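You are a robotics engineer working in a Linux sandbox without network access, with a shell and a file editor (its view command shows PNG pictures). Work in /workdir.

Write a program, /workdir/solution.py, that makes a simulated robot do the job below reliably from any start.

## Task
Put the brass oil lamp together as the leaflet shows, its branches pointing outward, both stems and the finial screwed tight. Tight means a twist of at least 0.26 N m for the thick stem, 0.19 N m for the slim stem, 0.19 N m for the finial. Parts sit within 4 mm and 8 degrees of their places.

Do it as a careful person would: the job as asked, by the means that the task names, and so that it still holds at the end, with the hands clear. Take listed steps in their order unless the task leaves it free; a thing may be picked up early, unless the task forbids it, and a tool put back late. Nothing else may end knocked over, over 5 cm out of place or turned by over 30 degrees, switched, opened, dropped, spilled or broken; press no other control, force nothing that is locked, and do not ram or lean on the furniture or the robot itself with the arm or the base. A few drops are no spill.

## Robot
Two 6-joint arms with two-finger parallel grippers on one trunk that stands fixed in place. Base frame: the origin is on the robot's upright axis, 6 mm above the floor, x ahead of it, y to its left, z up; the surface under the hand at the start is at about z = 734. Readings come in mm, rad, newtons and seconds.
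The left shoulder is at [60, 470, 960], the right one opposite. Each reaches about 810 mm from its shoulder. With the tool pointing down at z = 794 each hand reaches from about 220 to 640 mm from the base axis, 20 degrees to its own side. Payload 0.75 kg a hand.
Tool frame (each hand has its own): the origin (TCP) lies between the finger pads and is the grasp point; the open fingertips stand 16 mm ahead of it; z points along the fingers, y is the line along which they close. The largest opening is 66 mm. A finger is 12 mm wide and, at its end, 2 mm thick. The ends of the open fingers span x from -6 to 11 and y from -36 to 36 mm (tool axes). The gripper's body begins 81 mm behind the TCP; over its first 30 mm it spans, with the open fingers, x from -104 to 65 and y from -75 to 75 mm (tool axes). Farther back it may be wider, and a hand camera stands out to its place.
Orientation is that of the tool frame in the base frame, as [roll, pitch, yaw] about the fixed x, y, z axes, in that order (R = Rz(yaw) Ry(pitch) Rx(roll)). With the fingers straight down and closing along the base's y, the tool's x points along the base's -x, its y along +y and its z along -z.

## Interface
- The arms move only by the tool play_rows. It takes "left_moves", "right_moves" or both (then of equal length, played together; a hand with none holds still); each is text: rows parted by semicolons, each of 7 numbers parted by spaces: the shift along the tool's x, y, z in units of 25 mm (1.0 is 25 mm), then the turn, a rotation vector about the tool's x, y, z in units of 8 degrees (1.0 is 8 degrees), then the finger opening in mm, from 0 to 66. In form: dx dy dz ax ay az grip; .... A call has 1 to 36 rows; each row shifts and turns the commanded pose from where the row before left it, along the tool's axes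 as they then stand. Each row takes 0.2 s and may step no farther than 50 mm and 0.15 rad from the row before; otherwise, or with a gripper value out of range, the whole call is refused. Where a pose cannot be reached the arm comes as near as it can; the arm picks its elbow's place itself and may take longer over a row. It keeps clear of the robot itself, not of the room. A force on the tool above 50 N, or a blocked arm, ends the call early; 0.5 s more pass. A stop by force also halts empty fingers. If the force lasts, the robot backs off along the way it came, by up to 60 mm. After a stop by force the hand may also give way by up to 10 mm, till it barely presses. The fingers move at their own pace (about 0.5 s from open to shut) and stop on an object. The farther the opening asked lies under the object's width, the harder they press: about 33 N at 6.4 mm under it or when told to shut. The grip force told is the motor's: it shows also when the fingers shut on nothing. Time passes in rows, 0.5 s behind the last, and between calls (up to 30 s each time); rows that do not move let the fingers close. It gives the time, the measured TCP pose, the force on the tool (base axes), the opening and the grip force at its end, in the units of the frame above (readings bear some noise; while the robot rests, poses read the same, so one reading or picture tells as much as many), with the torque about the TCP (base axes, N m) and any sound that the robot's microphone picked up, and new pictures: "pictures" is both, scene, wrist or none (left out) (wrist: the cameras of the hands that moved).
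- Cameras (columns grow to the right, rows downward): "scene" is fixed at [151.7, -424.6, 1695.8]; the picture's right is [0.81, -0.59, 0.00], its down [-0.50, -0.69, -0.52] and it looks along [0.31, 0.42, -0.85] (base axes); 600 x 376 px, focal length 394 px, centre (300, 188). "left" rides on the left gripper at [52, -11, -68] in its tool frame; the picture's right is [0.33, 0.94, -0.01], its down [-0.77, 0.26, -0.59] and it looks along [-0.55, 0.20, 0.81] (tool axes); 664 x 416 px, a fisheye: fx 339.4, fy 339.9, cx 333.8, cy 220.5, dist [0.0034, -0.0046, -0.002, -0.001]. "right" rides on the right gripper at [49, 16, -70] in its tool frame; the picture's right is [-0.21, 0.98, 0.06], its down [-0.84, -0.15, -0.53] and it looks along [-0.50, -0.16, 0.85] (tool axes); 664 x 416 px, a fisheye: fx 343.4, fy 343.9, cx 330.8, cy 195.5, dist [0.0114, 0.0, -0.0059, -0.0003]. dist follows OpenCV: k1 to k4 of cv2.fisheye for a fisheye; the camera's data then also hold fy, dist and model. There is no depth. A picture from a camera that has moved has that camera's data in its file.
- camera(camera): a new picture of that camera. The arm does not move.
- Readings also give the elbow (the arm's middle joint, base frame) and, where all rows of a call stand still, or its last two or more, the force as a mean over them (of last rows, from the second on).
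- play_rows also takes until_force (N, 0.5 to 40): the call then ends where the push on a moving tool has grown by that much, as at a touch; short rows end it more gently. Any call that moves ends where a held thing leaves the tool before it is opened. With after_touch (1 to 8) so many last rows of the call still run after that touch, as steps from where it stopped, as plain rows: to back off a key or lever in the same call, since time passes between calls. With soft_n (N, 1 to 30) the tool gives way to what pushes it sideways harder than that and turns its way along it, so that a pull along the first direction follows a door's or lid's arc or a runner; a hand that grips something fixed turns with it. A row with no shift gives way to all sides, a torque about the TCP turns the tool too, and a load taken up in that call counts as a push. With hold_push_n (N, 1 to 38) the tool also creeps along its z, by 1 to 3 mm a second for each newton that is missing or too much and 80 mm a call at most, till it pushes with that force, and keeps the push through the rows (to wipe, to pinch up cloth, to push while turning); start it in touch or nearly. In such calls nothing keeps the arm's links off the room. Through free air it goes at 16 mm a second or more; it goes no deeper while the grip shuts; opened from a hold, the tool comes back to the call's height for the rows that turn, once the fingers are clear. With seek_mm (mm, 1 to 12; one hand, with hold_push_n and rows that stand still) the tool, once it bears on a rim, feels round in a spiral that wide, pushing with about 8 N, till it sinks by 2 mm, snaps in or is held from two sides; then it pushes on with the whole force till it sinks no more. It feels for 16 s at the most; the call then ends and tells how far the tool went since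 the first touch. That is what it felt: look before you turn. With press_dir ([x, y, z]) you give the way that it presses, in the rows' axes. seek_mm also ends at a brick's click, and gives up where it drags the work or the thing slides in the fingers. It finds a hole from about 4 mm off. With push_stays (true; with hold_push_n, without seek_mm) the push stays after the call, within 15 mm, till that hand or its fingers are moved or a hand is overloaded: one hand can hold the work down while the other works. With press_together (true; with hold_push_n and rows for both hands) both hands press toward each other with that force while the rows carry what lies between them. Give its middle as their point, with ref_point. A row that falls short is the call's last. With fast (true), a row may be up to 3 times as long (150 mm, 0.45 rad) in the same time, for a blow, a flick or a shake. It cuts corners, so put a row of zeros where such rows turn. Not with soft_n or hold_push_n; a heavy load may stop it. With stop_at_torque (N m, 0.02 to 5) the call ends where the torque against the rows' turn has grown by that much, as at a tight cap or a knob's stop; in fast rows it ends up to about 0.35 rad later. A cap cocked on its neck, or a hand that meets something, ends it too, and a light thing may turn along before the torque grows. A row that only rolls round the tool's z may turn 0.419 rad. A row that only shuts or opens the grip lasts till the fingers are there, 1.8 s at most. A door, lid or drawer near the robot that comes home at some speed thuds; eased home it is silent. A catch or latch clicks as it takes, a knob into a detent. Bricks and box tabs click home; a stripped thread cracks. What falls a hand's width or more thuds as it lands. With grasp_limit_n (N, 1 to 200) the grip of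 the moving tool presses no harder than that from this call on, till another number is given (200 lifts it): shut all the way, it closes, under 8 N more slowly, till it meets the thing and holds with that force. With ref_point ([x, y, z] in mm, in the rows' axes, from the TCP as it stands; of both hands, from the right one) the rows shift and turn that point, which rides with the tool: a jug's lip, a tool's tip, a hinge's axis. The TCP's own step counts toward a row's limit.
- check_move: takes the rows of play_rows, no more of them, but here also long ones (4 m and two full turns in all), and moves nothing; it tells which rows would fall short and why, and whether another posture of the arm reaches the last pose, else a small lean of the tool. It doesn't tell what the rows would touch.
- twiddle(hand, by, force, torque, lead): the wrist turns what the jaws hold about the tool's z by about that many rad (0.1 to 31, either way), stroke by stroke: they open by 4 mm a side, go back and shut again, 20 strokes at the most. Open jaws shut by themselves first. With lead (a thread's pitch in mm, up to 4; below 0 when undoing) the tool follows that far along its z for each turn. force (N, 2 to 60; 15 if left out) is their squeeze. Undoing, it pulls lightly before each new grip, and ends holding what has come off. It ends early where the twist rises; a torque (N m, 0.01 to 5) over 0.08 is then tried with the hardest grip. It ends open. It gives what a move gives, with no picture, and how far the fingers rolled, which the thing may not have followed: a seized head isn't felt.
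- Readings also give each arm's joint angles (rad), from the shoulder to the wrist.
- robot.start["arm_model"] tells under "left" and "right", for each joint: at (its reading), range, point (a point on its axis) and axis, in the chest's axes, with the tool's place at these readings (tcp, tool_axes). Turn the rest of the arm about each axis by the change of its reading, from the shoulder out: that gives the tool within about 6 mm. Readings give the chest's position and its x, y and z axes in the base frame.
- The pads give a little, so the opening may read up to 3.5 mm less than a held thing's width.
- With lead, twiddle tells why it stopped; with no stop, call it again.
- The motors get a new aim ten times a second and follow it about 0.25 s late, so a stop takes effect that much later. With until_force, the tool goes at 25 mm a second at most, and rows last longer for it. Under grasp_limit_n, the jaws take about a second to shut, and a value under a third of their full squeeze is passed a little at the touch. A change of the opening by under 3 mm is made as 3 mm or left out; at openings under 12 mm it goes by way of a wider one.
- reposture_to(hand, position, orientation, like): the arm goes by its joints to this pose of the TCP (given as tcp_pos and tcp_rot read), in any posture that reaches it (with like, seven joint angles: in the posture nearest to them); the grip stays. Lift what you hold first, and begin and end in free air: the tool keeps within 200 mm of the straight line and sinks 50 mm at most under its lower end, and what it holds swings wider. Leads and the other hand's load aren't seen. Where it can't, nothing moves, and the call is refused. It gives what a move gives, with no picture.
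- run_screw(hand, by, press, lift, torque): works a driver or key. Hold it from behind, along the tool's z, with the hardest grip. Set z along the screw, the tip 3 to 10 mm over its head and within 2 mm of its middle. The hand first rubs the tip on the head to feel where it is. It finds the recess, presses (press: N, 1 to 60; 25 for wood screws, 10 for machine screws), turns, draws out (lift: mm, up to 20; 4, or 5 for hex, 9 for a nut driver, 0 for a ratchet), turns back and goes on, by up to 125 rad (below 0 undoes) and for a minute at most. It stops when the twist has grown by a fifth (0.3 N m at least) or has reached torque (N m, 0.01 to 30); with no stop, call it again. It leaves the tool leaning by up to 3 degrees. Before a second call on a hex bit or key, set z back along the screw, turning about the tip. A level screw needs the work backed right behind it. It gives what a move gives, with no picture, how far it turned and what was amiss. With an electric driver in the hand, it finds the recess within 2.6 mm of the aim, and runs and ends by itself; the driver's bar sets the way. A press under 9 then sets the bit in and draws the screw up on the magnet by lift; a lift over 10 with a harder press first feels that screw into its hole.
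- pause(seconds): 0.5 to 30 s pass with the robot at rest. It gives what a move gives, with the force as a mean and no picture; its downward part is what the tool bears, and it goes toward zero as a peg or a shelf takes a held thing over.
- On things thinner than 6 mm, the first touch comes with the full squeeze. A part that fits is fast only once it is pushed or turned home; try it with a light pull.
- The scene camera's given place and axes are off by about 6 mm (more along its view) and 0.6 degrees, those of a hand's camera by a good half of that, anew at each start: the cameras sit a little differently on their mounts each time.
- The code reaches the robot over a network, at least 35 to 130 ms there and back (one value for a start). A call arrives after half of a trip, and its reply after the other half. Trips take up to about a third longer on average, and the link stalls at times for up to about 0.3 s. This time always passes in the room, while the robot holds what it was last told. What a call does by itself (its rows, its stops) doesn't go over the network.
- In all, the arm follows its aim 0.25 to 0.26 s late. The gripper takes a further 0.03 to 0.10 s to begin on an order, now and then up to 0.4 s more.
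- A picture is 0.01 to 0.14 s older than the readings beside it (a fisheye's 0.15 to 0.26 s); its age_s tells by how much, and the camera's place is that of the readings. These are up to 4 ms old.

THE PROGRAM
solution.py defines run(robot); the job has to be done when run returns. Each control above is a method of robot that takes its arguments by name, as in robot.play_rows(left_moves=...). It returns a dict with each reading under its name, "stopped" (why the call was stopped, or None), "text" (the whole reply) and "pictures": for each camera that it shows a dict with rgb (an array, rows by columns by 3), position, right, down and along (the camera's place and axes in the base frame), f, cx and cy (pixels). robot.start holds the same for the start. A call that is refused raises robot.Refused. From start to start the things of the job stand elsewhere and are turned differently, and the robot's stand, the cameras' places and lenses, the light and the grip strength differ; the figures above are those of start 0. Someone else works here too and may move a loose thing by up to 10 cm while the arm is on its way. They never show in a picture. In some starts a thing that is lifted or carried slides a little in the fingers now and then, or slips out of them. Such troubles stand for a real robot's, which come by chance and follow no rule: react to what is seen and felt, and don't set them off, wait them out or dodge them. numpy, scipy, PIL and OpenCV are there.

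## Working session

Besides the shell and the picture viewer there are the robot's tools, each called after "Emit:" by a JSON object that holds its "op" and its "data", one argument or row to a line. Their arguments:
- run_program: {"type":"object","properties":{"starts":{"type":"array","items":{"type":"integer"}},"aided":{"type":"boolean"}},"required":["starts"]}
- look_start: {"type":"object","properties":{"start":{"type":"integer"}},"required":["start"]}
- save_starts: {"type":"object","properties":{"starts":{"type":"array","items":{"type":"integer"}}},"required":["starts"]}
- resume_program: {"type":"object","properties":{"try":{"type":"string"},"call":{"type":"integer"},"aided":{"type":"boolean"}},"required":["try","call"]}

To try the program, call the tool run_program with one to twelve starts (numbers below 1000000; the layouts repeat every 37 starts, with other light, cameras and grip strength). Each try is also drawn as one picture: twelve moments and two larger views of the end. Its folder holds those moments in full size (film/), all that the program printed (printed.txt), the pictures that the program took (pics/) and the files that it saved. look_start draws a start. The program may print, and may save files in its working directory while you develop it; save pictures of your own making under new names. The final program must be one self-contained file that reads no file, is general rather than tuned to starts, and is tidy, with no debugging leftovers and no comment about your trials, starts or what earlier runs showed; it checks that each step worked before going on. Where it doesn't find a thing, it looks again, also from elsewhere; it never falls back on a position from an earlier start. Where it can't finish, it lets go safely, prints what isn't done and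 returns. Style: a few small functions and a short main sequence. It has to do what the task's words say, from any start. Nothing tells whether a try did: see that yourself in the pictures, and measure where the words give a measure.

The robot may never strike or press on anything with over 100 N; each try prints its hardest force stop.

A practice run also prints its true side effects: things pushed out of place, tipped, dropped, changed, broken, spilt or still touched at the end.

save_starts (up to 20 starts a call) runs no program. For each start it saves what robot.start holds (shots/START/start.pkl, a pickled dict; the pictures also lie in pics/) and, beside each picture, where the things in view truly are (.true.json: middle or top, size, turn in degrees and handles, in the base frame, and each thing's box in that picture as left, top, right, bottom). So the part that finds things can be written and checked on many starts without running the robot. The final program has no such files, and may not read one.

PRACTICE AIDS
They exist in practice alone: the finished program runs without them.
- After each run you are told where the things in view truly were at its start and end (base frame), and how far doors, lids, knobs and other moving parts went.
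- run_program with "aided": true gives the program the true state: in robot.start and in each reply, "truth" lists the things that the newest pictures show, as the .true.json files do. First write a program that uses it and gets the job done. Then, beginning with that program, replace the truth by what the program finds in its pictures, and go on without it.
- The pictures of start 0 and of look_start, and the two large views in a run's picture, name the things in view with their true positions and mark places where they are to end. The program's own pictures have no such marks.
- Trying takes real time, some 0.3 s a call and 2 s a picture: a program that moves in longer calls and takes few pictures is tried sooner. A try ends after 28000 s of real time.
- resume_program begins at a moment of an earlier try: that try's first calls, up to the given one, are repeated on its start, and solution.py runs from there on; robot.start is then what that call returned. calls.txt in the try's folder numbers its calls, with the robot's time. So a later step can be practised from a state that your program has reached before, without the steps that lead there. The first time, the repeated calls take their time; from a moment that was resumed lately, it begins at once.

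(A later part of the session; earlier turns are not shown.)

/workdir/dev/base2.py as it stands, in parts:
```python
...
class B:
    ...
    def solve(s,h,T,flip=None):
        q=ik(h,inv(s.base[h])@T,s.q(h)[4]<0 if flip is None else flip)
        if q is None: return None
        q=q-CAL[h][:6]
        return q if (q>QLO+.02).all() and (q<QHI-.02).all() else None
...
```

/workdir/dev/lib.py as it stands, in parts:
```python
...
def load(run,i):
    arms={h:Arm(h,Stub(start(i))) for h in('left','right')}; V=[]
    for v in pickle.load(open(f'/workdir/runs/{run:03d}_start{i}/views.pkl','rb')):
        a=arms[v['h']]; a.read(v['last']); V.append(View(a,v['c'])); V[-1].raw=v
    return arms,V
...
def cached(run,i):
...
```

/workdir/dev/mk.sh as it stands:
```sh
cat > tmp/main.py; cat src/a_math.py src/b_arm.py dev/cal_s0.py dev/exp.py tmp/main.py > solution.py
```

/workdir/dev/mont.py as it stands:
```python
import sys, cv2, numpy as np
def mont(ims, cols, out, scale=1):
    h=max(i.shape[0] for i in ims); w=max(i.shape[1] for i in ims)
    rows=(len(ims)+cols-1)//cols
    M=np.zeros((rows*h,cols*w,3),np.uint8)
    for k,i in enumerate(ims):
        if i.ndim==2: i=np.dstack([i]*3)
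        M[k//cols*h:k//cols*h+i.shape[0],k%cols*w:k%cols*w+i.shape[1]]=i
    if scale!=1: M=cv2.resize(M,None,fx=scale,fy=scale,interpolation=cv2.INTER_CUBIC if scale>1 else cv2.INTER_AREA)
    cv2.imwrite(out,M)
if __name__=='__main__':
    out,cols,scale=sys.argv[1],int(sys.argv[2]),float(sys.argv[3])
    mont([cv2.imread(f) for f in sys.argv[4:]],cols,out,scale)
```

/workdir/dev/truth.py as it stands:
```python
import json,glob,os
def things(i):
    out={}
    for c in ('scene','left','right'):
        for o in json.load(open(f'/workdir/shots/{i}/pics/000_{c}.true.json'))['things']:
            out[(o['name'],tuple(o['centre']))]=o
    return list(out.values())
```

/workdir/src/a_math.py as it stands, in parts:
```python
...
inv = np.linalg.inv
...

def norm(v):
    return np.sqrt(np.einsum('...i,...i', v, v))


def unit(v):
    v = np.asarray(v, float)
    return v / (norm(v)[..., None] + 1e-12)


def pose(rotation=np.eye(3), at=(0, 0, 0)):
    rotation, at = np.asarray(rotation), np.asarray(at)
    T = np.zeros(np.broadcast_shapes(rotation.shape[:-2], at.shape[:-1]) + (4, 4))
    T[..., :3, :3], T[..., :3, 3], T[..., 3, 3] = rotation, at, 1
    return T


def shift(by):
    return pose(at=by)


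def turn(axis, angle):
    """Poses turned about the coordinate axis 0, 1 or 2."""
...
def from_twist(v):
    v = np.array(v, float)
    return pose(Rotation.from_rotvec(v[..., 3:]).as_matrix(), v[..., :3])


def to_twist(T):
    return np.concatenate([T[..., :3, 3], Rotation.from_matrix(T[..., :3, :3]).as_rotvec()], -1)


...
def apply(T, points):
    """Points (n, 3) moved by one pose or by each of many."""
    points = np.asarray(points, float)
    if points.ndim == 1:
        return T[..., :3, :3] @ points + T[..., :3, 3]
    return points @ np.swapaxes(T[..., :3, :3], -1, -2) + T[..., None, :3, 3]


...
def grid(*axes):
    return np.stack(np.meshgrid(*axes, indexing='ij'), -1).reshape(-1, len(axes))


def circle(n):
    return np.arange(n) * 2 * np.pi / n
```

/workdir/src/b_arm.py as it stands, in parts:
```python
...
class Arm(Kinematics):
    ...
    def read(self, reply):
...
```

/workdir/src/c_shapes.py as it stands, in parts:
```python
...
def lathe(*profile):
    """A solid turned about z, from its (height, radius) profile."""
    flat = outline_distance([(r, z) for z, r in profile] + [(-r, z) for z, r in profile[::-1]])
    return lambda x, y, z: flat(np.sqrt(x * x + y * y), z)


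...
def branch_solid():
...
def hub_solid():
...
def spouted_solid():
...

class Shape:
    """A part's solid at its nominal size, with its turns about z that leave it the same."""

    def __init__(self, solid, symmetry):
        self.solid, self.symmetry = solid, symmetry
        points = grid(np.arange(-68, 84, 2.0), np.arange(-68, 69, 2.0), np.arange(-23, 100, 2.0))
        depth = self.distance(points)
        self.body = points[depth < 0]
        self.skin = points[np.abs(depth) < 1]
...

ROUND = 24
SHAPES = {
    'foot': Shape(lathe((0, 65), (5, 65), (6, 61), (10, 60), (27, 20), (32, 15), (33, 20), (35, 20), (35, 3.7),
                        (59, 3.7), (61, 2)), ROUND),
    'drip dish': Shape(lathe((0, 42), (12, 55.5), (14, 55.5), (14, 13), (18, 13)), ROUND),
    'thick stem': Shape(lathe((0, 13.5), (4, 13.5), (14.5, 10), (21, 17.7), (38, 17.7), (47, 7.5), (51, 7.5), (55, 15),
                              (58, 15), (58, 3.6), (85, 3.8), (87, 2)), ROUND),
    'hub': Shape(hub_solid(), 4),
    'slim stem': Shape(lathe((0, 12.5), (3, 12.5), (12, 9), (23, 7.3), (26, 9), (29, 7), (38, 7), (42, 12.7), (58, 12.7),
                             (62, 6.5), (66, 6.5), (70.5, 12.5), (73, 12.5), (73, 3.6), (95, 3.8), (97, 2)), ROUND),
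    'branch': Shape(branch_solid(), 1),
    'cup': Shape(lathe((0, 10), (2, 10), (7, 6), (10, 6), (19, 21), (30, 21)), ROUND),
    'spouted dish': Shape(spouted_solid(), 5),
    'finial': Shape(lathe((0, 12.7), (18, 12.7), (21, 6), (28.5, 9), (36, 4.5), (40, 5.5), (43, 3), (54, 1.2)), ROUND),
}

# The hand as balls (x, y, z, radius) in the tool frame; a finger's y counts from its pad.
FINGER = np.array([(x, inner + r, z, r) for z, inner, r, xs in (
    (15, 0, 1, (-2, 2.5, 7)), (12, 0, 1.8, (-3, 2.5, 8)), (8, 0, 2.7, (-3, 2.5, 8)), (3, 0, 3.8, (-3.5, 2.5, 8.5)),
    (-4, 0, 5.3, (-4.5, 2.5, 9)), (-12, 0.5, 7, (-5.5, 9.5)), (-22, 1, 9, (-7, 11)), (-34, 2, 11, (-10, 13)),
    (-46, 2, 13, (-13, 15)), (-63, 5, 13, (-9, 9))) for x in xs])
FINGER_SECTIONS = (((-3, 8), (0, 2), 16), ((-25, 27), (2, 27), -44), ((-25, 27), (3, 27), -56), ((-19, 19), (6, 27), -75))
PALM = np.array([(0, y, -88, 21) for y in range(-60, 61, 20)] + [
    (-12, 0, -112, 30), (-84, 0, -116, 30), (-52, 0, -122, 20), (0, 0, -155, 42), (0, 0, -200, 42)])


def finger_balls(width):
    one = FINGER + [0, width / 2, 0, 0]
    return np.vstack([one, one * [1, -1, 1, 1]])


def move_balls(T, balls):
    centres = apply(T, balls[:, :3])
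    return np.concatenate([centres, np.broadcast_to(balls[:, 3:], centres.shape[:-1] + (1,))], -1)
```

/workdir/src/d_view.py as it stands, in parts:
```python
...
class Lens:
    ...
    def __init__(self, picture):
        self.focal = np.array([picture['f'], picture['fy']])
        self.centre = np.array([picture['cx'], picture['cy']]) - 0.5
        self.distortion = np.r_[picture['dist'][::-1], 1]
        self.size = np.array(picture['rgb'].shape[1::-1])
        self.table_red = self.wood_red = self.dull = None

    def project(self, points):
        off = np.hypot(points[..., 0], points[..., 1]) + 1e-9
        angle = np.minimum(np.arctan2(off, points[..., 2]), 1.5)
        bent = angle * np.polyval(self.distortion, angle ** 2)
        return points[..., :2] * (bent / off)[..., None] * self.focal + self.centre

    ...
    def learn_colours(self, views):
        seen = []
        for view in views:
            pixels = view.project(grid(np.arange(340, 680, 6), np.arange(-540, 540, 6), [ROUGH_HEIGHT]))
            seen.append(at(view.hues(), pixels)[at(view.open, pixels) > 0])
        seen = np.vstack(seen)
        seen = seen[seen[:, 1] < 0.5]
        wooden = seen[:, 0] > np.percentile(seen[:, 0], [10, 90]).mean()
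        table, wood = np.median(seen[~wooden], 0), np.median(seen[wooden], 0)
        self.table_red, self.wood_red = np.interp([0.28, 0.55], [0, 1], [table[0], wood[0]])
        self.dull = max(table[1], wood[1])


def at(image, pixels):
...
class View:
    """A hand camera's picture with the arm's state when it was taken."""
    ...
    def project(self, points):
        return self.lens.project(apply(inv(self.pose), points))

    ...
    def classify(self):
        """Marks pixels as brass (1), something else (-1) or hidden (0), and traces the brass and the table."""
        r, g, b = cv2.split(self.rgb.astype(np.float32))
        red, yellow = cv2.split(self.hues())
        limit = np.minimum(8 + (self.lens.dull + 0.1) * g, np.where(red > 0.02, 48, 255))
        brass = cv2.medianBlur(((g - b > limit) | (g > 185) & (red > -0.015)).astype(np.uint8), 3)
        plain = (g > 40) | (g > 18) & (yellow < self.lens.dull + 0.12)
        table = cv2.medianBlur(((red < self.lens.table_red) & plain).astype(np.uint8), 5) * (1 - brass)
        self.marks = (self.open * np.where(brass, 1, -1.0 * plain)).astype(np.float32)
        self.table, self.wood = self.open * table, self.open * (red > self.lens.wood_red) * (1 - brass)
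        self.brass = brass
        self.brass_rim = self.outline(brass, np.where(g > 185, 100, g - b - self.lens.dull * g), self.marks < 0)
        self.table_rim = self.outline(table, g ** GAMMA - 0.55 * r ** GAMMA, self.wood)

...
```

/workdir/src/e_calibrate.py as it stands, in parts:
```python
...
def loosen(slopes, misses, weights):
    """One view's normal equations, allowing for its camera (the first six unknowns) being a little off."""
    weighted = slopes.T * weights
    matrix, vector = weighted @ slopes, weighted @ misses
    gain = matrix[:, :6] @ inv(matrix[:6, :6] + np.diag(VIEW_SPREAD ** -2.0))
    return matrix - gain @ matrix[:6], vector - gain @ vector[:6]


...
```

View /workdir/tmp/m.png

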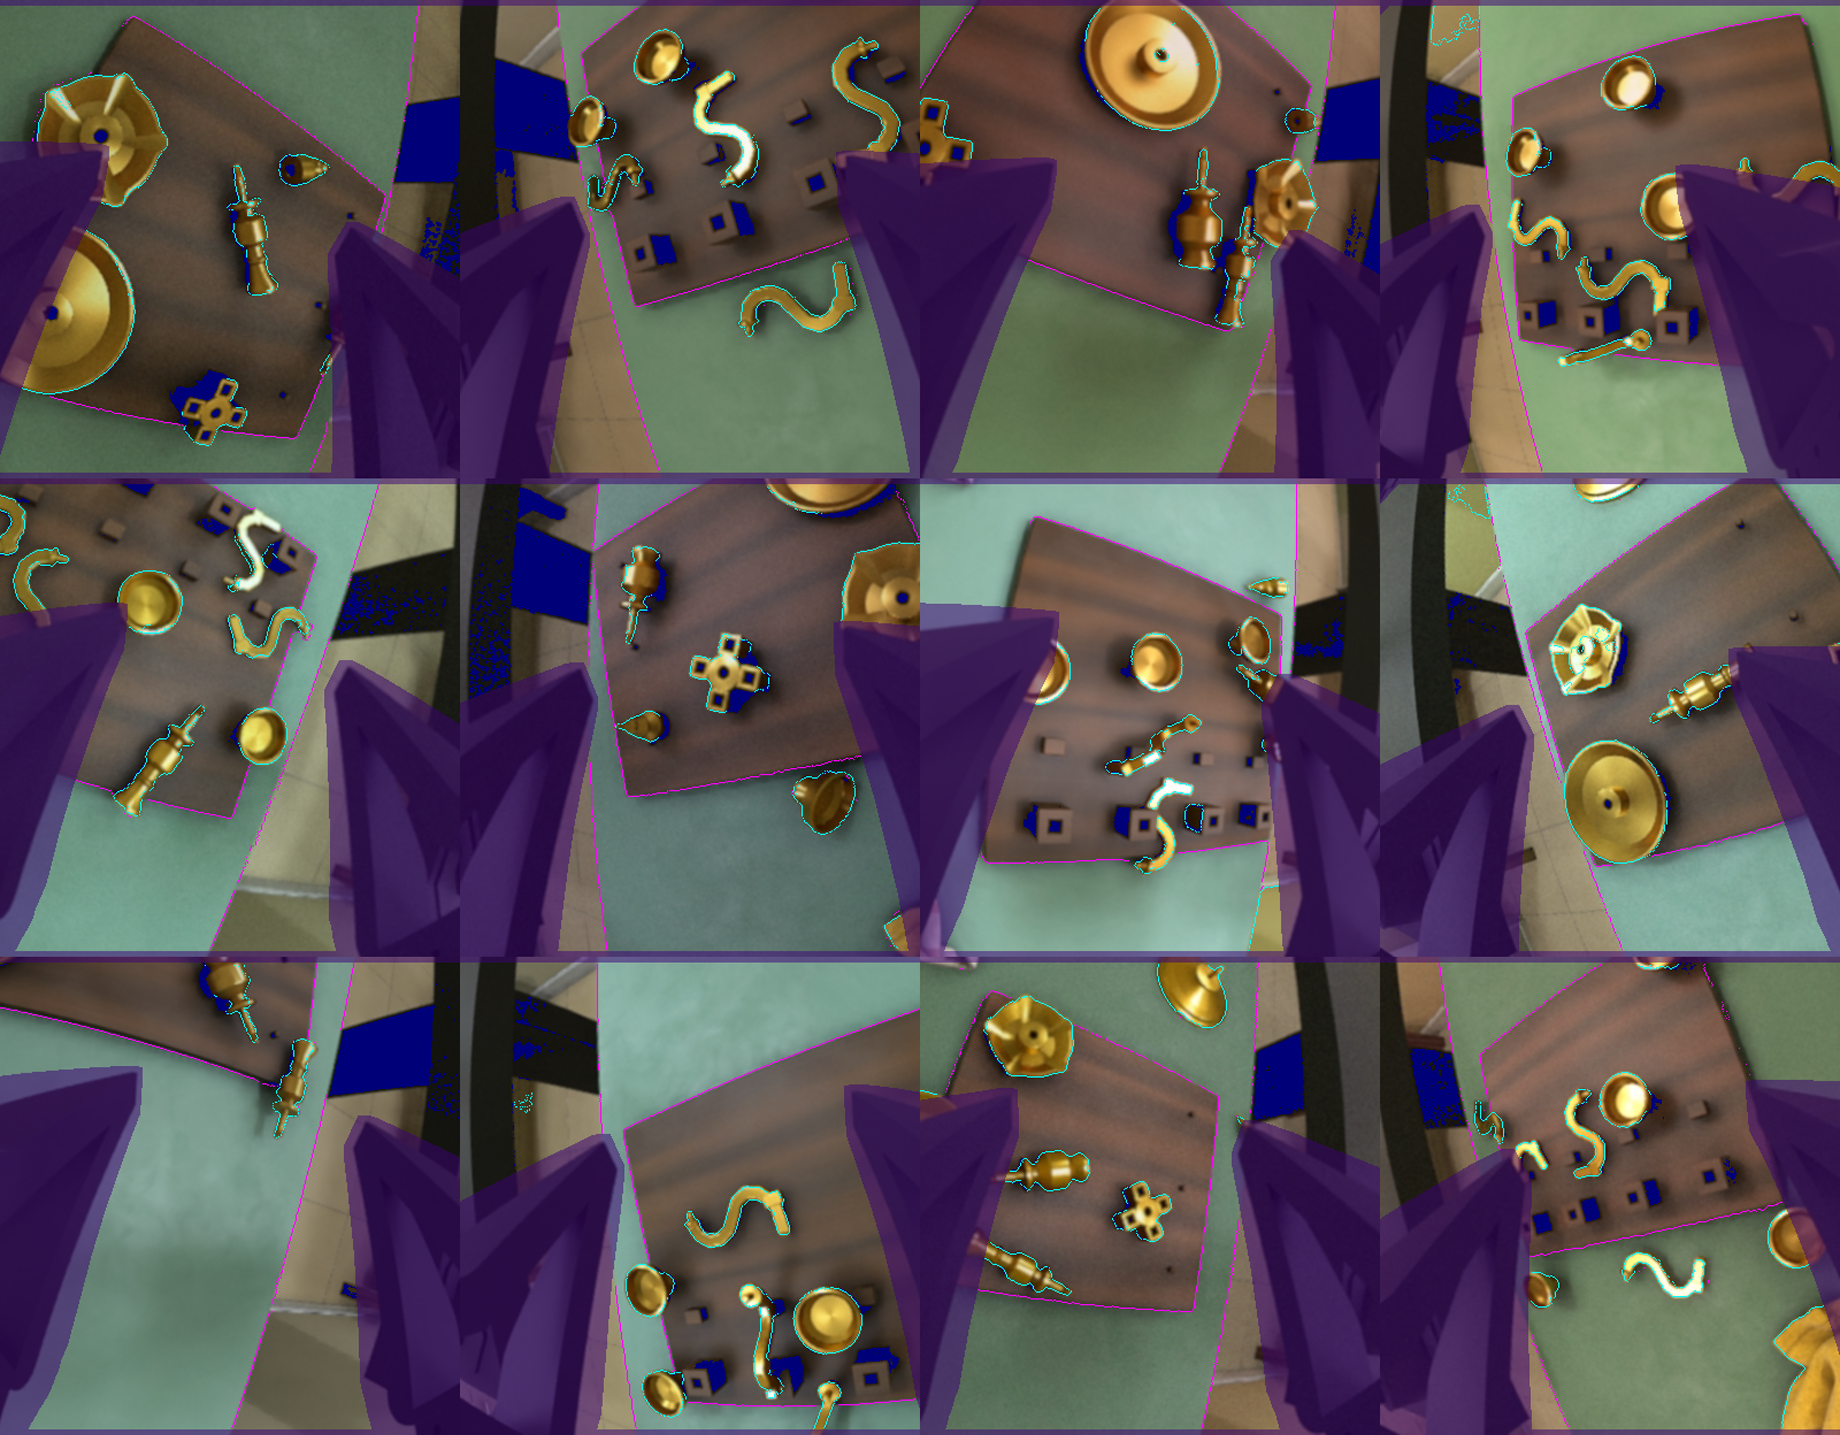

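```bash
cd /workdir
python3 - <<'E'
s=open('src/d_view.py').read()
s=s.replace("(red > -0.015)","(red > self.lens.table_red / 2)")
open('src/d_view.py','w').write(s)
s=open('src/c_shapes.py').read()
a=s.index('class Shape'); b=s.index('# The hand as balls')
s=s[:a]+'''ROUND = 24
# Each part's solid at nominal size, its count, its order of symmetry about z and how far it may lie tilted.
SOLIDS = {
    'foot': (lathe((0, 65), (5, 65), (6, 61), (10, 60), (27, 20), (32, 15), (33, 20), (35, 20), (35, 3.7),
                   (59, 3.7), (61, 2)), 1, ROUND, 15),
    'drip dish': (lathe((0, 42), (12, 55.5), (14, 55.5), (14, 13), (18, 13)), 1, ROUND, 45),
    'spouted dish': (spouted_solid(), 1, 5, 45),
    'thick stem': (lathe((0, 13.5), (4, 13.5), (14.5, 10), (21, 17.7), (38, 17.7), (47, 7.5), (51, 7.5), (55, 15),
                         (58, 15), (58, 3.6), (85, 3.8), (87, 2)), 1, ROUND, 150),
    'hub': (hub_solid(), 1, 4, 90),
    'cup': (lathe((0, 10), (2, 10), (7, 6), (10, 6), (19, 21), (30, 21)), 4, ROUND, 180),
    'slim stem': (lathe((0, 12.5), (3, 12.5), (12, 9), (23, 7.3), (26, 9), (29, 7), (38, 7), (42, 12.7), (58, 12.7),
                        (62, 6.5), (66, 6.5), (70.5, 12.5), (73, 12.5), (73, 3.6), (95, 3.8), (97, 2)), 1, ROUND, 150),
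    'finial': (lathe((0, 12.7), (18, 12.7), (21, 6), (28.5, 9), (36, 4.5), (40, 5.5), (43, 3), (54, 1.2)), 1, ROUND, 150),
    'branch': (branch_solid(), 4, 1, 180),
}


class Shape:
    """A kind of part at its true size, with sample points in it and on it."""

    def __init__(self, name, scale):
        self.name, self.scale = name, scale
        self.solid, self.count, self.symmetry, self.tilt = SOLIDS[name]
        points = scale * grid(np.arange(-68, 84, 2.0), np.arange(-68, 69, 2.0), np.arange(-23, 100, 2.0))
        points = np.random.default_rng(0).permutation(points[self.distance(points) < 1])
        depth = self.distance(points)
        self.body, self.skin = points[depth < -1.4], points[depth > -1.1]
        self.normals = self.gradient(self.skin)
        self.skin = self.skin - self.distance(self.skin)[:, None] * self.normals
        self.middle = (self.skin.min(0) + self.skin.max(0)) / 2
        self.middle[:2] *= self.symmetry == 1
        self.radius = norm(self.skin - self.middle).max()

    def distance(self, points):
        return self.scale * self.solid(*np.moveaxis((points / self.scale).astype(np.float32), -1, 0))

    def gradient(self, points):
        around = self.distance(points[..., None, :] + 0.4 * np.vstack([np.eye(3), -np.eye(3)]))
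        return unit(around[..., :3] - around[..., 3:])

    def graze(self, eyes, rays):
        """How near each ray comes to the solid (below 0: how deep), and where."""
        at = dot(self.middle - eyes, rays)
        for steps in np.arange(-self.radius, self.radius + 3, 3), np.arange(-2, 2.1, 0.4):
            gaps = self.distance(eyes[:, None] + (at[:, None] + steps)[..., None] * rays[:, None])
            at = at + steps[gaps.argmin(1)]
        return gaps.min(1), eyes + at[:, None] * rays


class Part:
    def __init__(self, shape, T):
        self.shape, self.name, self.pose = shape, shape.name, T

    @property
    def middle(self):
        return apply(self.pose, self.shape.middle)

    def distance(self, points):
        return self.shape.distance(apply(inv(self.pose), points))


'''+s[b:]
open('src/c_shapes.py','w').write(s)
s=open('src/a_math.py').read()
s=s.replace('''def norm(v):
    return np.sqrt(np.einsum('...i,...i', v, v))''','''def dot(a, b):
    return np.einsum('...i,...i', a, b)


def norm(v):
    return np.sqrt(dot(v, v))''')
open('src/a_math.py','w').write(s)
E
cat > src/f_find.py <<'E'
# ---------------------------------------------------------------- finding parts

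VOXEL = 4.0
ANYWHERE = np.repeat([8, 0.2], 3)


def rim_near(part, views, cameras, most):
    """Rays of the views' brass outlines that pass near a part: view number, eye, direction, outward direction."""
    found = []
    for k, (view, camera) in enumerate(zip(views, cameras)):
        rays, outward = view.brass_rim
        middle = apply(inv(camera), part.middle)
        near = np.flatnonzero((norm(np.cross(rays, middle)) < part.shape.radius + 8) & (rays @ middle > 0))
        near = near[::int(len(near) * max(1, norm(middle) / 200) / most) + 1]
        found.append((np.full(len(near), k), np.tile(camera[:3, 3], (len(near), 1)),
                      rays[near] @ camera[:3, :3].T, outward[near] @ camera[:3, :3].T))
    return [np.concatenate(column) for column in zip(*found)]


def settle(parts, views, cameras, pivot, spread=ANYWHERE, blurs=(3, 2.4, 1.8, 1.3, 1, 0.7, 0.5, 0.5), most=150):
    """The common move that fits parts to the views' outlines; spread is its likely size in the pivot's axes."""
    rims = [rim_near(part, views, cameras, most) for part in parts]
    owner = np.concatenate([rim[0] for rim in rims])
    moved = pivot
    for blur in blurs:
        back, rows = pivot @ inv(moved), []
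        for part, (_, eyes, rays, outward) in zip(parts, rims):
            local, to_pivot = inv(part.pose) @ back, inv(pivot) @ part.pose
            gaps, where = part.shape.graze(apply(local, eyes), rays @ local[:3, :3].T)
            outward, normals = outward @ local[:3, :3].T, part.shape.gradient(where)
            weights = np.maximum(1 - (gaps / (3 * blur)) ** 2, 0) ** 2 * (dot(normals, outward) > 0.6)
            outward = outward @ to_pivot[:3, :3].T
            rows.append(np.c_[outward, np.cross(apply(to_pivot, where), outward), gaps, weights / (3 * blur) ** 2])
        rows = np.vstack(rows)
        matrix, vector = np.diag(spread ** -2.0), -to_twist(inv(pivot) @ moved) / spread ** 2
        for own in (rows[owner == k] for k in np.unique(owner)):
            piece, pull = loosen(own[:, :6], own[:, 6], own[:, 7])
            matrix, vector = matrix + piece, vector + pull
        moved = moved @ from_twist(np.linalg.solve(matrix, vector))
    return moved @ inv(pivot)


def likeness(part, views, cameras):
    """Near 1 where the views show brass all over a part's silhouette and none just around it."""
    shape, counts = part.shape, []
    points = shape.skin[:240] + shape.normals[:240] * np.resize([-1, 3.5], (240, 1))
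    for view, camera in zip(views, inv(part.pose) @ cameras):
        marks = at(view.marks, view.lens.project(apply(inv(camera), points)))
        gaps = shape.graze(np.tile(camera[:3, 3], (240, 1)), unit(points - camera[:3, 3]))[0]
        counts.append([np.sum(zone & mark) for zone in (gaps < -0.7, gaps > 1.5) for mark in (marks < -0.5, marks > 0.5)])
    spilt, covered, clear, crowded = np.transpose(counts)
    share = spilt / (spilt + covered + 1)
    return clear.sum() / (clear.sum() + crowded.sum() + 3) - 4 * np.average(np.minimum(share, 0.3), weights=spilt + covered + 1e-6)


def showing(part, views, most=8):
    """The views that show the most of a part, and their cameras."""
    points = apply(part.pose, part.shape.skin[:40])
    worth = [at(view.open, view.project(points)).mean() ** 2 / norm(view.eye - part.middle) for view in views]
    views = [views[k] for k in np.argsort(worth)[::-1][:most]]
    return views, np.array([view.pose for view in views])


def refit(part, views, **options):
    """The part moved onto its outline in the views, and how well it then agrees with them."""
    views, cameras = showing(part, views)
    move = settle([part], views, cameras, part.pose @ shift(part.shape.middle), **options)
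    part = Part(part.shape, move @ part.pose)
    return likeness(part, views, cameras), part


def carve(views, low, high):
    """The points in a box that the views agree in showing as brass."""
    points = grid(*(np.arange(a, b, VOXEL, np.float32) for a, b in zip(low, high)))
    votes = np.zeros((len(points), 2), np.int8)
    for view in views:
        marks = at(view.marks, view.project(points))
        votes += np.stack([marks > 0, marks < -0.7], 1)
        alive = votes[:, 1] < 4
        points, votes = points[alive], votes[alive]
    return points[votes[:, 0] > 2 + 3 * votes[:, 1]]


def spread_out(points, count):
    """Some of the points, far from each other, the first of them near their middle."""
    chosen = [points[norm(points - points.mean(0)).argmin()]]
    while len(chosen) < count:
        chosen.append(points[norm(points[:, None] - chosen).min(1).argmax()])
    return np.array(chosen)


def attitudes(shape):
    tilts = np.radians(np.arange(0, shape.tilt + 1, 15))
    angles = np.vstack([grid(circle(max(1, round(24 * np.sin(tilt)))), [tilt], circle(24)[:-(-24 // shape.symmetry)])
                        for tilt in tilts])
    return turn(2, angles[:, 0]) @ turn(1, angles[:, 1]) @ turn(2, angles[:, 2])


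def guesses(shape, hull, left, count):
    """The poses in which a shape lies in the carved hull and fills its unexplained points best."""
    low = hull.min(0) - 130
    cells = lambda points: np.round((points - low) / VOXEL).astype(int)
    solid, unexplained = np.zeros((2, *cells(hull.max(0) + 130)), np.float32)
    solid[tuple(cells(hull).T)], unexplained[tuple(cells(left).T)] = 1, 1
    strides = np.array(solid.strides) // 4
    near = ndimage.maximum_filter(solid, 3).ravel() > 0
    soft = ndimage.gaussian_filter(unexplained, 0.7).ravel()
    inner = np.vstack([spread_out(shape.body[:400], 8), shape.body[:32]])
    outer = shape.skin[:200] + 8 * shape.normals[:200]
    turns = attitudes(shape) @ shift(-inner[0])
    offsets = np.round(apply(turns, np.vstack([inner, outer[shape.distance(outer) > 7][:40]])) / VOXEL).astype(int) @ strides
    found = []
    for anchors in np.array_split(left, len(left) * len(turns) // 200000 + 1):
        index = cells(anchors) @ strides
        a, t = np.nonzero(sum(near[index[:, None] + offsets[:, k]].view(np.int8) for k in range(1, 8)) > 4)
        values = soft[index[a, None] + offsets[t]]
        scores = values[:, :40].mean(1) - 0.8 * values[:, 40:].mean(1)
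        best = np.argsort(-scores)[:2000]
        found.append((scores[best], shift(anchors[a[best]]) @ turns[t[best]]))
    scores, poses = (np.concatenate(column) for column in zip(*found))
    poses = poses[np.argsort(-scores)[:20000]]
    ends = shape.middle + shape.radius * np.array([Z, -Z, X * (shape.symmetry < ROUND)])
    for _ in range(count):
        if len(poses):
            yield Part(shape, poses[0])
            poses = poses[norm(apply(poses, ends) - apply(poses[0], ends)).max(1) > 25]


def unexplained(points, part):
    return points[part.distance(points) > 5]


def without_cloth(points):
    """Leaves out flat heaps that are wider than any small part."""
    cells = tuple(np.round((points[:, :2] - points[:, :2].min(0)) / VOXEL).astype(int).T + 1)
    footprint = np.zeros(np.max(cells, 1) + 2)
    footprint[cells] = 1
    core = ndimage.distance_transform_edt(footprint) * VOXEL > 48
    return points[ndimage.distance_transform_edt(~core)[cells] * VOXEL > 64] if core.any() else points


def recognise(wanted, known, views, hull):
    """Parts of the wanted shapes, and the brass that is left over."""
    left, found = hull, []
    for part in known:
        left = unexplained(left, part)
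    for shape in wanted:
        if len(left) and shape.radius < 56 * shape.scale:
            left = without_cloth(left)
        if not len(left):
            break
        rough = [refit(guess, views, blurs=(3, 2.4, 1.8, 1.3, 1), most=50) for guess in guesses(shape, hull, left, 6)]
        if rough:
            score, part = refit(max(rough, key=lambda pair: pair[0])[1], views)
            print(f'   {shape.name:13s} {score:.2f}', part.middle.round(), np.degrees(np.arccos(part.pose[2, 2])).round(), np.array([r[0] for r in rough]), len(left))  # DEV
            if score > 0.3:
                found.append(part)
                left = unexplained(left, part)
    return found, left
E
cat >> dev/lib.py <<'E'
def alltruth(V):
    T={}
    for v in V:
        for o in v.raw['truth']: T[(o['name'],tuple(np.round(np.array(o['centre'])/6)))]=o
    return list(T.values())
def draw(im,v,part,cam=None,col=(0,0,255),S=1,o=(0,0)):
    cam=inv(part.pose)@(v.pose if cam is None else cam); sh=part.shape; r=unit(sh.skin-cam[:3,3])
    g=sh.graze(np.tile(cam[:3,3],(len(r),1)),r)[0]
    for u in v.lens.project(apply(inv(cam),sh.skin[g>-.12])): cv2.circle(im,tuple(((u-o+.5)*S-.5).round().astype(int).tolist()),int(S>2.5),col,-1)
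def crop(v,part,cam=None,size=300,others=()):
    cam=v.pose if cam is None else cam
    u=v.lens.project(apply(inv(cam)@part.pose,part.shape.skin)); c=(u.max(0)+u.min(0))/2; r=np.ptp(u,axis=0).max()/2+10; S=size/(2*r); o=c-r
    im=np.ascontiguousarray(v.rgb[...,::-1]); im[v.open==0]=im[v.open==0]//2+np.uint8([40,0,20])
    im=cv2.warpAffine(im,np.array([[S,0,(.5-o[0])*S-.5],[0,S,(.5-o[1])*S-.5]]),(size,size),flags=cv2.INTER_CUBIC)
    for u in v.lens.project(v.brass_rim[0]): cv2.circle(im,tuple(((u-o+.5)*S-.5).round().astype(int).tolist()),0,(255,255,0),-1)
    for p in (part,*others): draw(im,v,p,cam,S=S,o=o)
    return im
E
cat > tmp/a.py <<'E'
import sys; sys.path.insert(0,'dev')
from lib import *
for i in map(int,sys.argv[1:]):
    A,V,bench=cached(20,i); t=time.time()
    S={n:Shape(n,bench[1]) for n in SOLIDS}; t1=time.time()
    hull=carve(V,[200,-720,bench[0]+2],[800,720,bench[0]+115]); t2=time.time()
    found,left=recognise([s for s in S.values() for _ in range(s.count)],[],V,hull)
    print(i,len(found),len(hull),len(left),'%.1f %.1f %.1f'%(t1-t,t2-t1,time.time()-t2))
    pickle.dump([(p.name,p.pose) for p in found],open(f'tmp/parts_{i}.pkl','wb'))
    for o in alltruth(V):
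        n=[n for n in S if n.split()[0] in o['name'] and 'board' not in o['name']]
        if n and not any(p.name==n[0] and norm(p.middle-o['centre'])<13 and abs(np.degrees(np.arccos(p.pose[2,2]))-o['tilt'])<8 for p in found): print('  MISSED',o['name'],o['centre'],o['tilt'])
E
python3 tmp/a.py 0 5
```

```text
   foot          0.89 [489.  21. 765.] 0.0 [ 0.89  0.21  0.89  0.81  0.83 -0.2 ] 49421
   drip dish     -0.10 [570. 355. 765.] 31.0 [-0.12 -0.21 -0.23 -0.22 -0.23 -0.7 ] 11461
   spouted dish  0.67 [582. 329. 754.] 9.0 [ 0.49 -0.46  0.06 -0.24 -0.26  0.45] 11461
   thick stem    0.36 [298. 375. 766.] 90.0 [ 0.02  0.37 -0.4  -0.11 -0.58 -0.33] 9842
   hub           0.56 [426. 496. 760.] 2.0 [-0.02  0.1  -0.31 -0.26 -0.32  0.55] 8978
   cup           0.70 [ 362. -232.  765.] 3.0 [0.18 0.13 0.7  0.32 0.3  0.38] 8255
   cup           0.42 [ 523. -144.  777.] 137.0 [ 0.18  0.35  0.15 -0.38 -0.42  0.48] 7672
   cup           0.37 [ 455. -218.  778.] 126.0 [ 0.14  0.29  0.21  0.38 -0.39 -0.42] 7004
   cup           0.55 [ 589. -183.  775.] 128.0 [-0.28 -0.46 -0.3   0.2   0.52 -0.31] 6456
   slim stem     0.79 [446. 349. 761.] 90.0 [-0.25  0.77 -0.48 -0.25 -0.35  0.66] 5778
   finial        0.81 [405. 275. 759.] 98.0 [ 0.8  -0.29  0.55  0.17  0.05 -0.23] 5166
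   branch        0.72 [ 364. -288.  753.] 78.0 [ 0.72  0.39  0.69 -0.6   0.71  0.35] 4831
   branch        0.72 [ 489. -288.  755.] 87.0 [ 0.39  0.69 -0.61 -0.35  0.71  0.31] 4600
   branch        0.79 [ 503. -424.  742.] 90.0 [ 0.37 -0.66 -0.35  0.8  -0.27 -0.25] 4285
   branch        0.53 [ 595. -305.  755.] 84.0 [-0.57 -0.35 -0.33 -0.25 -0.11  0.26] 4159
0 14 49421 3831 0.1 2.3 11.3
  MISSED drip dish [561.0, 451.0, 757.0] 0
  MISSED spouted oil dish [569.0, 333.0, 757.0] 0
  MISSED oil cup [448.0, -210.0, 763.0] 0
  MISSED oil cup [522.0, -144.0, 763.0] 0
  MISSED oil cup [587.0, -180.0, 763.0] 0
  MISSED thick stem [298.0, 405.0, 765.0] 90
   foot          0.87 [514. -41. 768.] 1.0 [ 0.88  0.04  0.6   0.87 -0.58 -0.59] 81554
   drip dish     -0.31 [777. -97. 755.] 31.0 [-0.33 -0.3  -0.34 -0.55 -0.4  -0.52] 17108
   spouted dish  0.52 [ 416. -280.  758.] 7.0 [ 0.01 -0.13  0.63  0.19  0.1  -0.28] 17108
   thick stem    0.09 [303. 274. 774.] 77.0 [ 0.03 -0.16 -0.14 -0.21 -0.27 -0.42] 15387
   hub           0.00 [479. 302. 774.] 89.0 [-0.03 -0.03  0.04 -0.15 -0.3  -0.23] 15387
   cup           0.55 [473. 305. 779.] 136.0 [0.31 0.13 0.46 0.16 0.12 0.44] 15387
   cup           0.41 [370. 236. 774.] 119.0 [ 0.28 -0.02  0.16  0.1   0.41  0.11] 14716
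   cup           0.21 [565. 355. 778.] 134.0 [ 0.27  0.18  0.14  0.13  0.11 -0.02] 14074
   cup           0.21 [565. 355. 778.] 134.0 [ 0.27  0.18  0.14  0.13  0.11 -0.02] 14074
   slim stem     0.85 [ 521. -356.  765.] 89.0 [-0.38  0.03 -0.08 -0.35 -0.44  0.83] 14074
   finial        0.17 [298. 267. 756.] 156.0 [-0.    0.04  0.14  0.04 -0.03 -0.31] 13540
   branch        0.71 [452. 371. 770.] 8.0 [ 0.72  0.32 -0.52 -0.3  -0.3  -0.45] 13540
   branch        0.16 [517.  -6. 765.] 92.0 [-0.42 -0.29 -0.3  -0.44 -0.34 -0.44] 13305
   branch        0.16 [517.  -6. 765.] 92.0 [-0.42 -0.29 -0.3  -0.44 -0.34 -0.44] 13305
   branch        0.16 [517.  -6. 765.] 92.0 [-0.42 -0.29 -0.3  -0.44 -0.34 -0.44] 13305
5 6 81554 13305 0.1 1.9 23.2
  MISSED drip dish [407.0, -420.0, 760.0] 0
  MISSED lamp hub [630.0, -386.0, 763.0] 0
  MISSED lamp branch [669.0, -392.0, 765.0] 5
  MISSED oil cup [566.0, 355.0, 767.0] 0
  MISSED oil cup [475.0, 312.0, 767.0] 0
  MISSED lamp branch [412.0, 444.0, 755.0] 90
  MISSED oil cup [371.0, 240.0, 767.0] 0
  MISSED lamp branch [602.0, -411.0, 769.0] 8
  MISSED oil cup [290.0, 329.0, 767.0] 0
  MISSED thick stem [333.0, 275.0, 769.0] 90
  MISSED finial [343.0, 141.0, 749.0] 100
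```

```bash
cd /workdir && cat dev/vw.py | head -40; python3 - <<'E'
import pickle
for r in ('005','006','012','013','015','019'):
    import os
    f=f'runs/{r}_start0/views.pkl'
    if os.path.exists(f):
        V=pickle.load(open(f,'rb')); print(r,len(V),V[0].keys() if V else '')
    else: print(r,os.listdir(f'runs/{r}_start0'))
E
cat > tmp/b.py <<'E'
import sys; sys.path.insert(0,'dev')
from lib import *
ims=[]
for i in (0,5):
    A,V,bench=cached(20,i)
    hull=carve(V,[200,-720,bench[0]+2],[800,720,bench[0]+115])
    H=np.zeros((150,360)); np.maximum.at(H,(149-((hull[:,0]-200)/4).astype(int),359-((hull[:,1]+720)/4).astype(int)),hull[:,2]-bench[0])
    ims.append(cv2.resize(cv2.applyColorMap(np.clip(H*3,0,255).astype(np.uint8),cv2.COLORMAP_JET),None,fx=4,fy=4,interpolation=0))
mont(ims,1,'tmp/m.png')
E
python3 tmp/b.py
```

```text
import sys,glob; sys.path.insert(0,'dev')
from geo import *
from mont import mont
run=glob.glob('runs/%03d_*'%int(sys.argv[1]))[0]
V=pickle.load(open(run+'/views.pkl','rb')); print(len(V),''.join(v['h'][0] for v in V))
idx=eval(sys.argv[2]) if len(sys.argv)>2 else range(len(V))
ims=[cv2.putText(V[i]['c']['rgb'][...,::-1].copy(),str(i),(30,30),0,.8,(255,255,255),2) for i in idx]
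mont(ims,int(sys.argv[3]) if len(sys.argv)>3 else 3,'tmp/m.png',float(sys.argv[4]) if len(sys.argv)>4 else .9)
005 ['film', 'calls.txt', 'solution.py', 'printed.txt', 'pics', 'log.pkl', 'film.png']
006 11 dict_keys(['h', 'c', 'T', 'tools', 'truth', 'last'])
012 12 dict_keys(['h', 'c', 'T', 'tools', 'q', 'truth', 'last'])
013 4 dict_keys(['h', 'c', 'T', 'tools', 'q', 'truth', 'last'])
015 5 dict_keys(['h', 'c', 'T', 'tools', 'q', 'truth', 'last'])
019 18 dict_keys(['h', 'c', 'T', 'tools', 'q', 'truth', 'last'])
```

View /workdir/tmp/m.png

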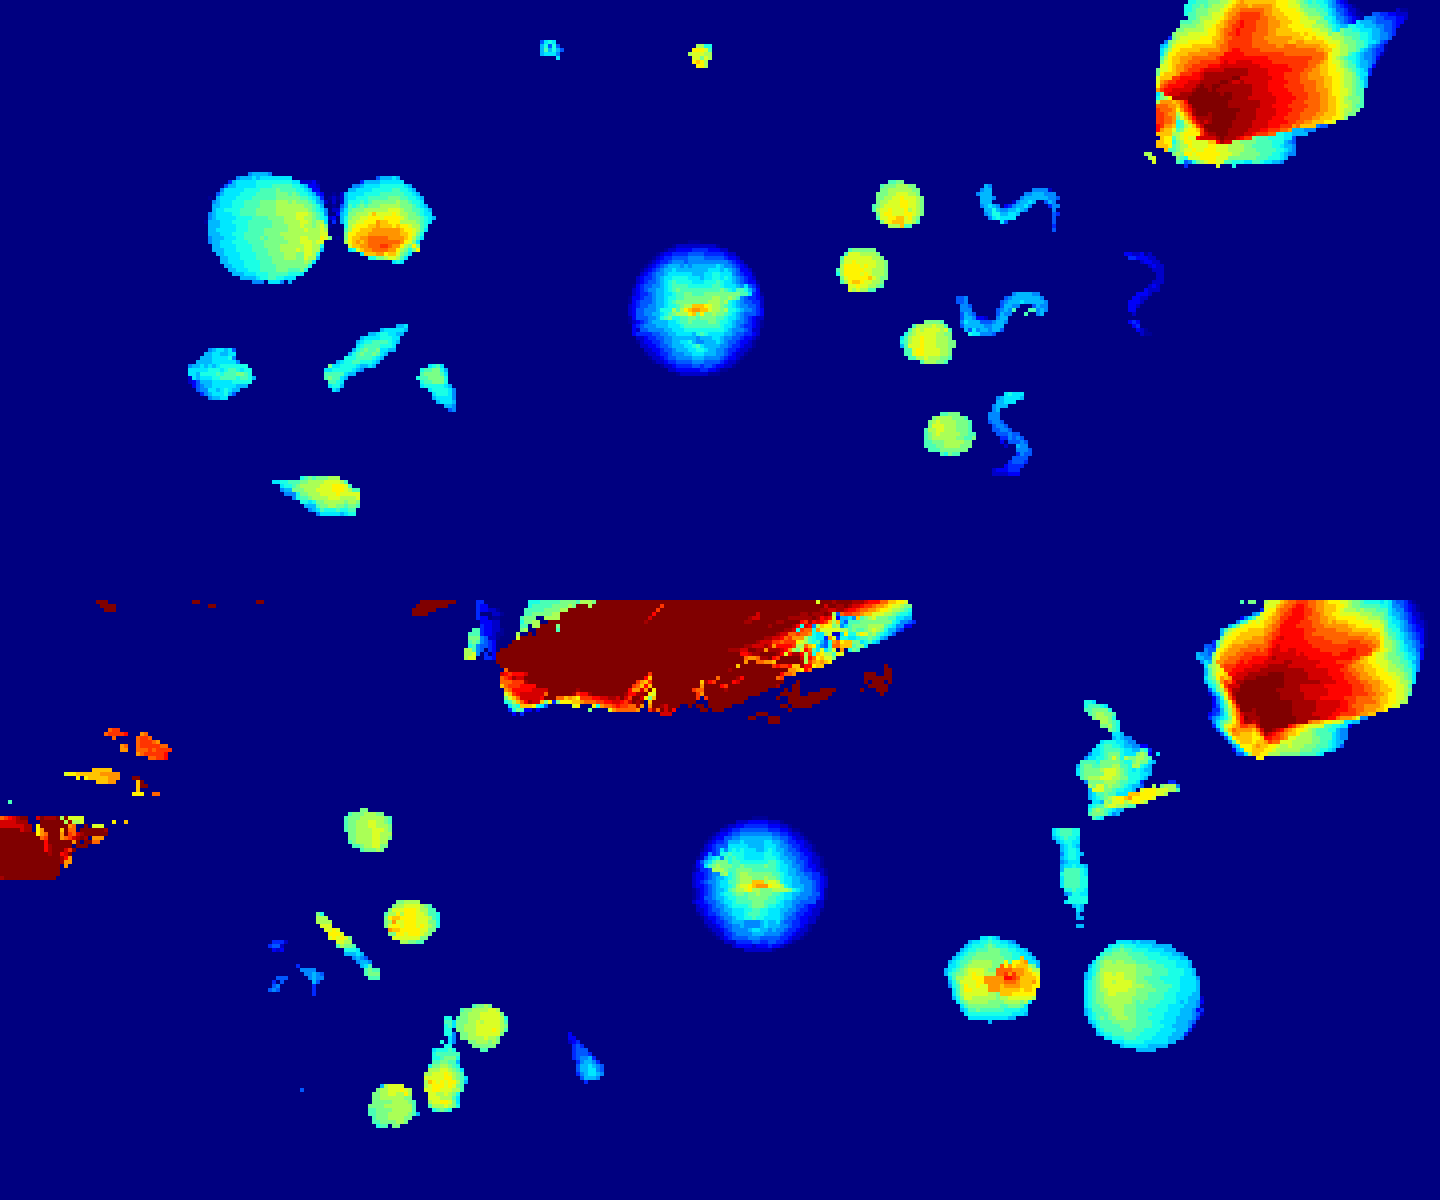

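```bash
cd /workdir && python3 - <<'E'
s=open('src/d_view.py').read()
s=s.replace("        brass = cv2.medianBlur(((g - b > limit) | (g > 185) & (red > self.lens.table_red / 2)).astype(np.uint8), 3)",
"        glare = (g > 0.91 * max(self.lens.white, g.max())) & (red > self.lens.table_red / 2)\n        brass = cv2.medianBlur(((g - b > limit) | glare).astype(np.uint8), 3)")
s=s.replace("np.where(g > 185, 100,","np.where(glare, 100,").replace("self.dull = None","self.dull = self.white = None")
s=s.replace("        self.dull = max(table[1], wood[1])\n","        self.dull = max(table[1], wood[1])\n        self.white = np.percentile([view.rgb[..., 1].max() for view in views], 60)\n")
open('src/d_view.py','w').write(s)
E
cat >> dev/lib.py <<'E'
def more(A,run,i=0,idx=None):
    arms={a.name:a for a in A}; V=[]
    for v in pickle.load(open(f'/workdir/runs/{run:03d}_start{i}/views.pkl','rb')):
        a=arms[v['h']]; a.read(v['last']); V.append(View(a,v['c'])); V[-1].raw=v; V[-1].classify()
    return V
E
python3 - <<'E'
import pickle
L=pickle.load(open('runs/005_start0/log.pkl','rb')); print(type(L),len(L)); print(L[0].keys() if isinstance(L[0],dict) else [type(x) for x in L[0]])
E
cat dev/views0.py; python3 dev/vw.py 19 "range(0,13)" 4 .7
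```

```text
<class 'list'> 169
[<class 'str'>, <class 'dict'>, <class 'dict'>, <class 'NoneType'>]
import sys; sys.path.insert(0,'dev')
from cal2 import *
names,A,D=pickle.load(open('tmp/A2.pkl','rb'))
def calT(h,tool,T): return fk(h,ik(h,tool)+A[h][:6])@inv(tool)@T@ex(A[h][6:12])
C4=[]
for n,k,r in pickle.load(open('runs/004_start0/log.pkl','rb')):
    if n!='camera': last=r
    elif ik(k['camera'],tcp(last,k['camera'])) is not None:
        h=k['camera']; c=r['pictures'][h]; C4.append(dict(h=h,c=c,T=calT(h,tcp(last,h),camT(c))))
C5=[dict(h=v['h'],c=v['c'],T=calT(v['h'],v['tool'],v['T'])) for v in V]
pickle.dump((C4,C5),open('tmp/C.pkl','wb'))
18 lllllllllllrrrrrrr
```

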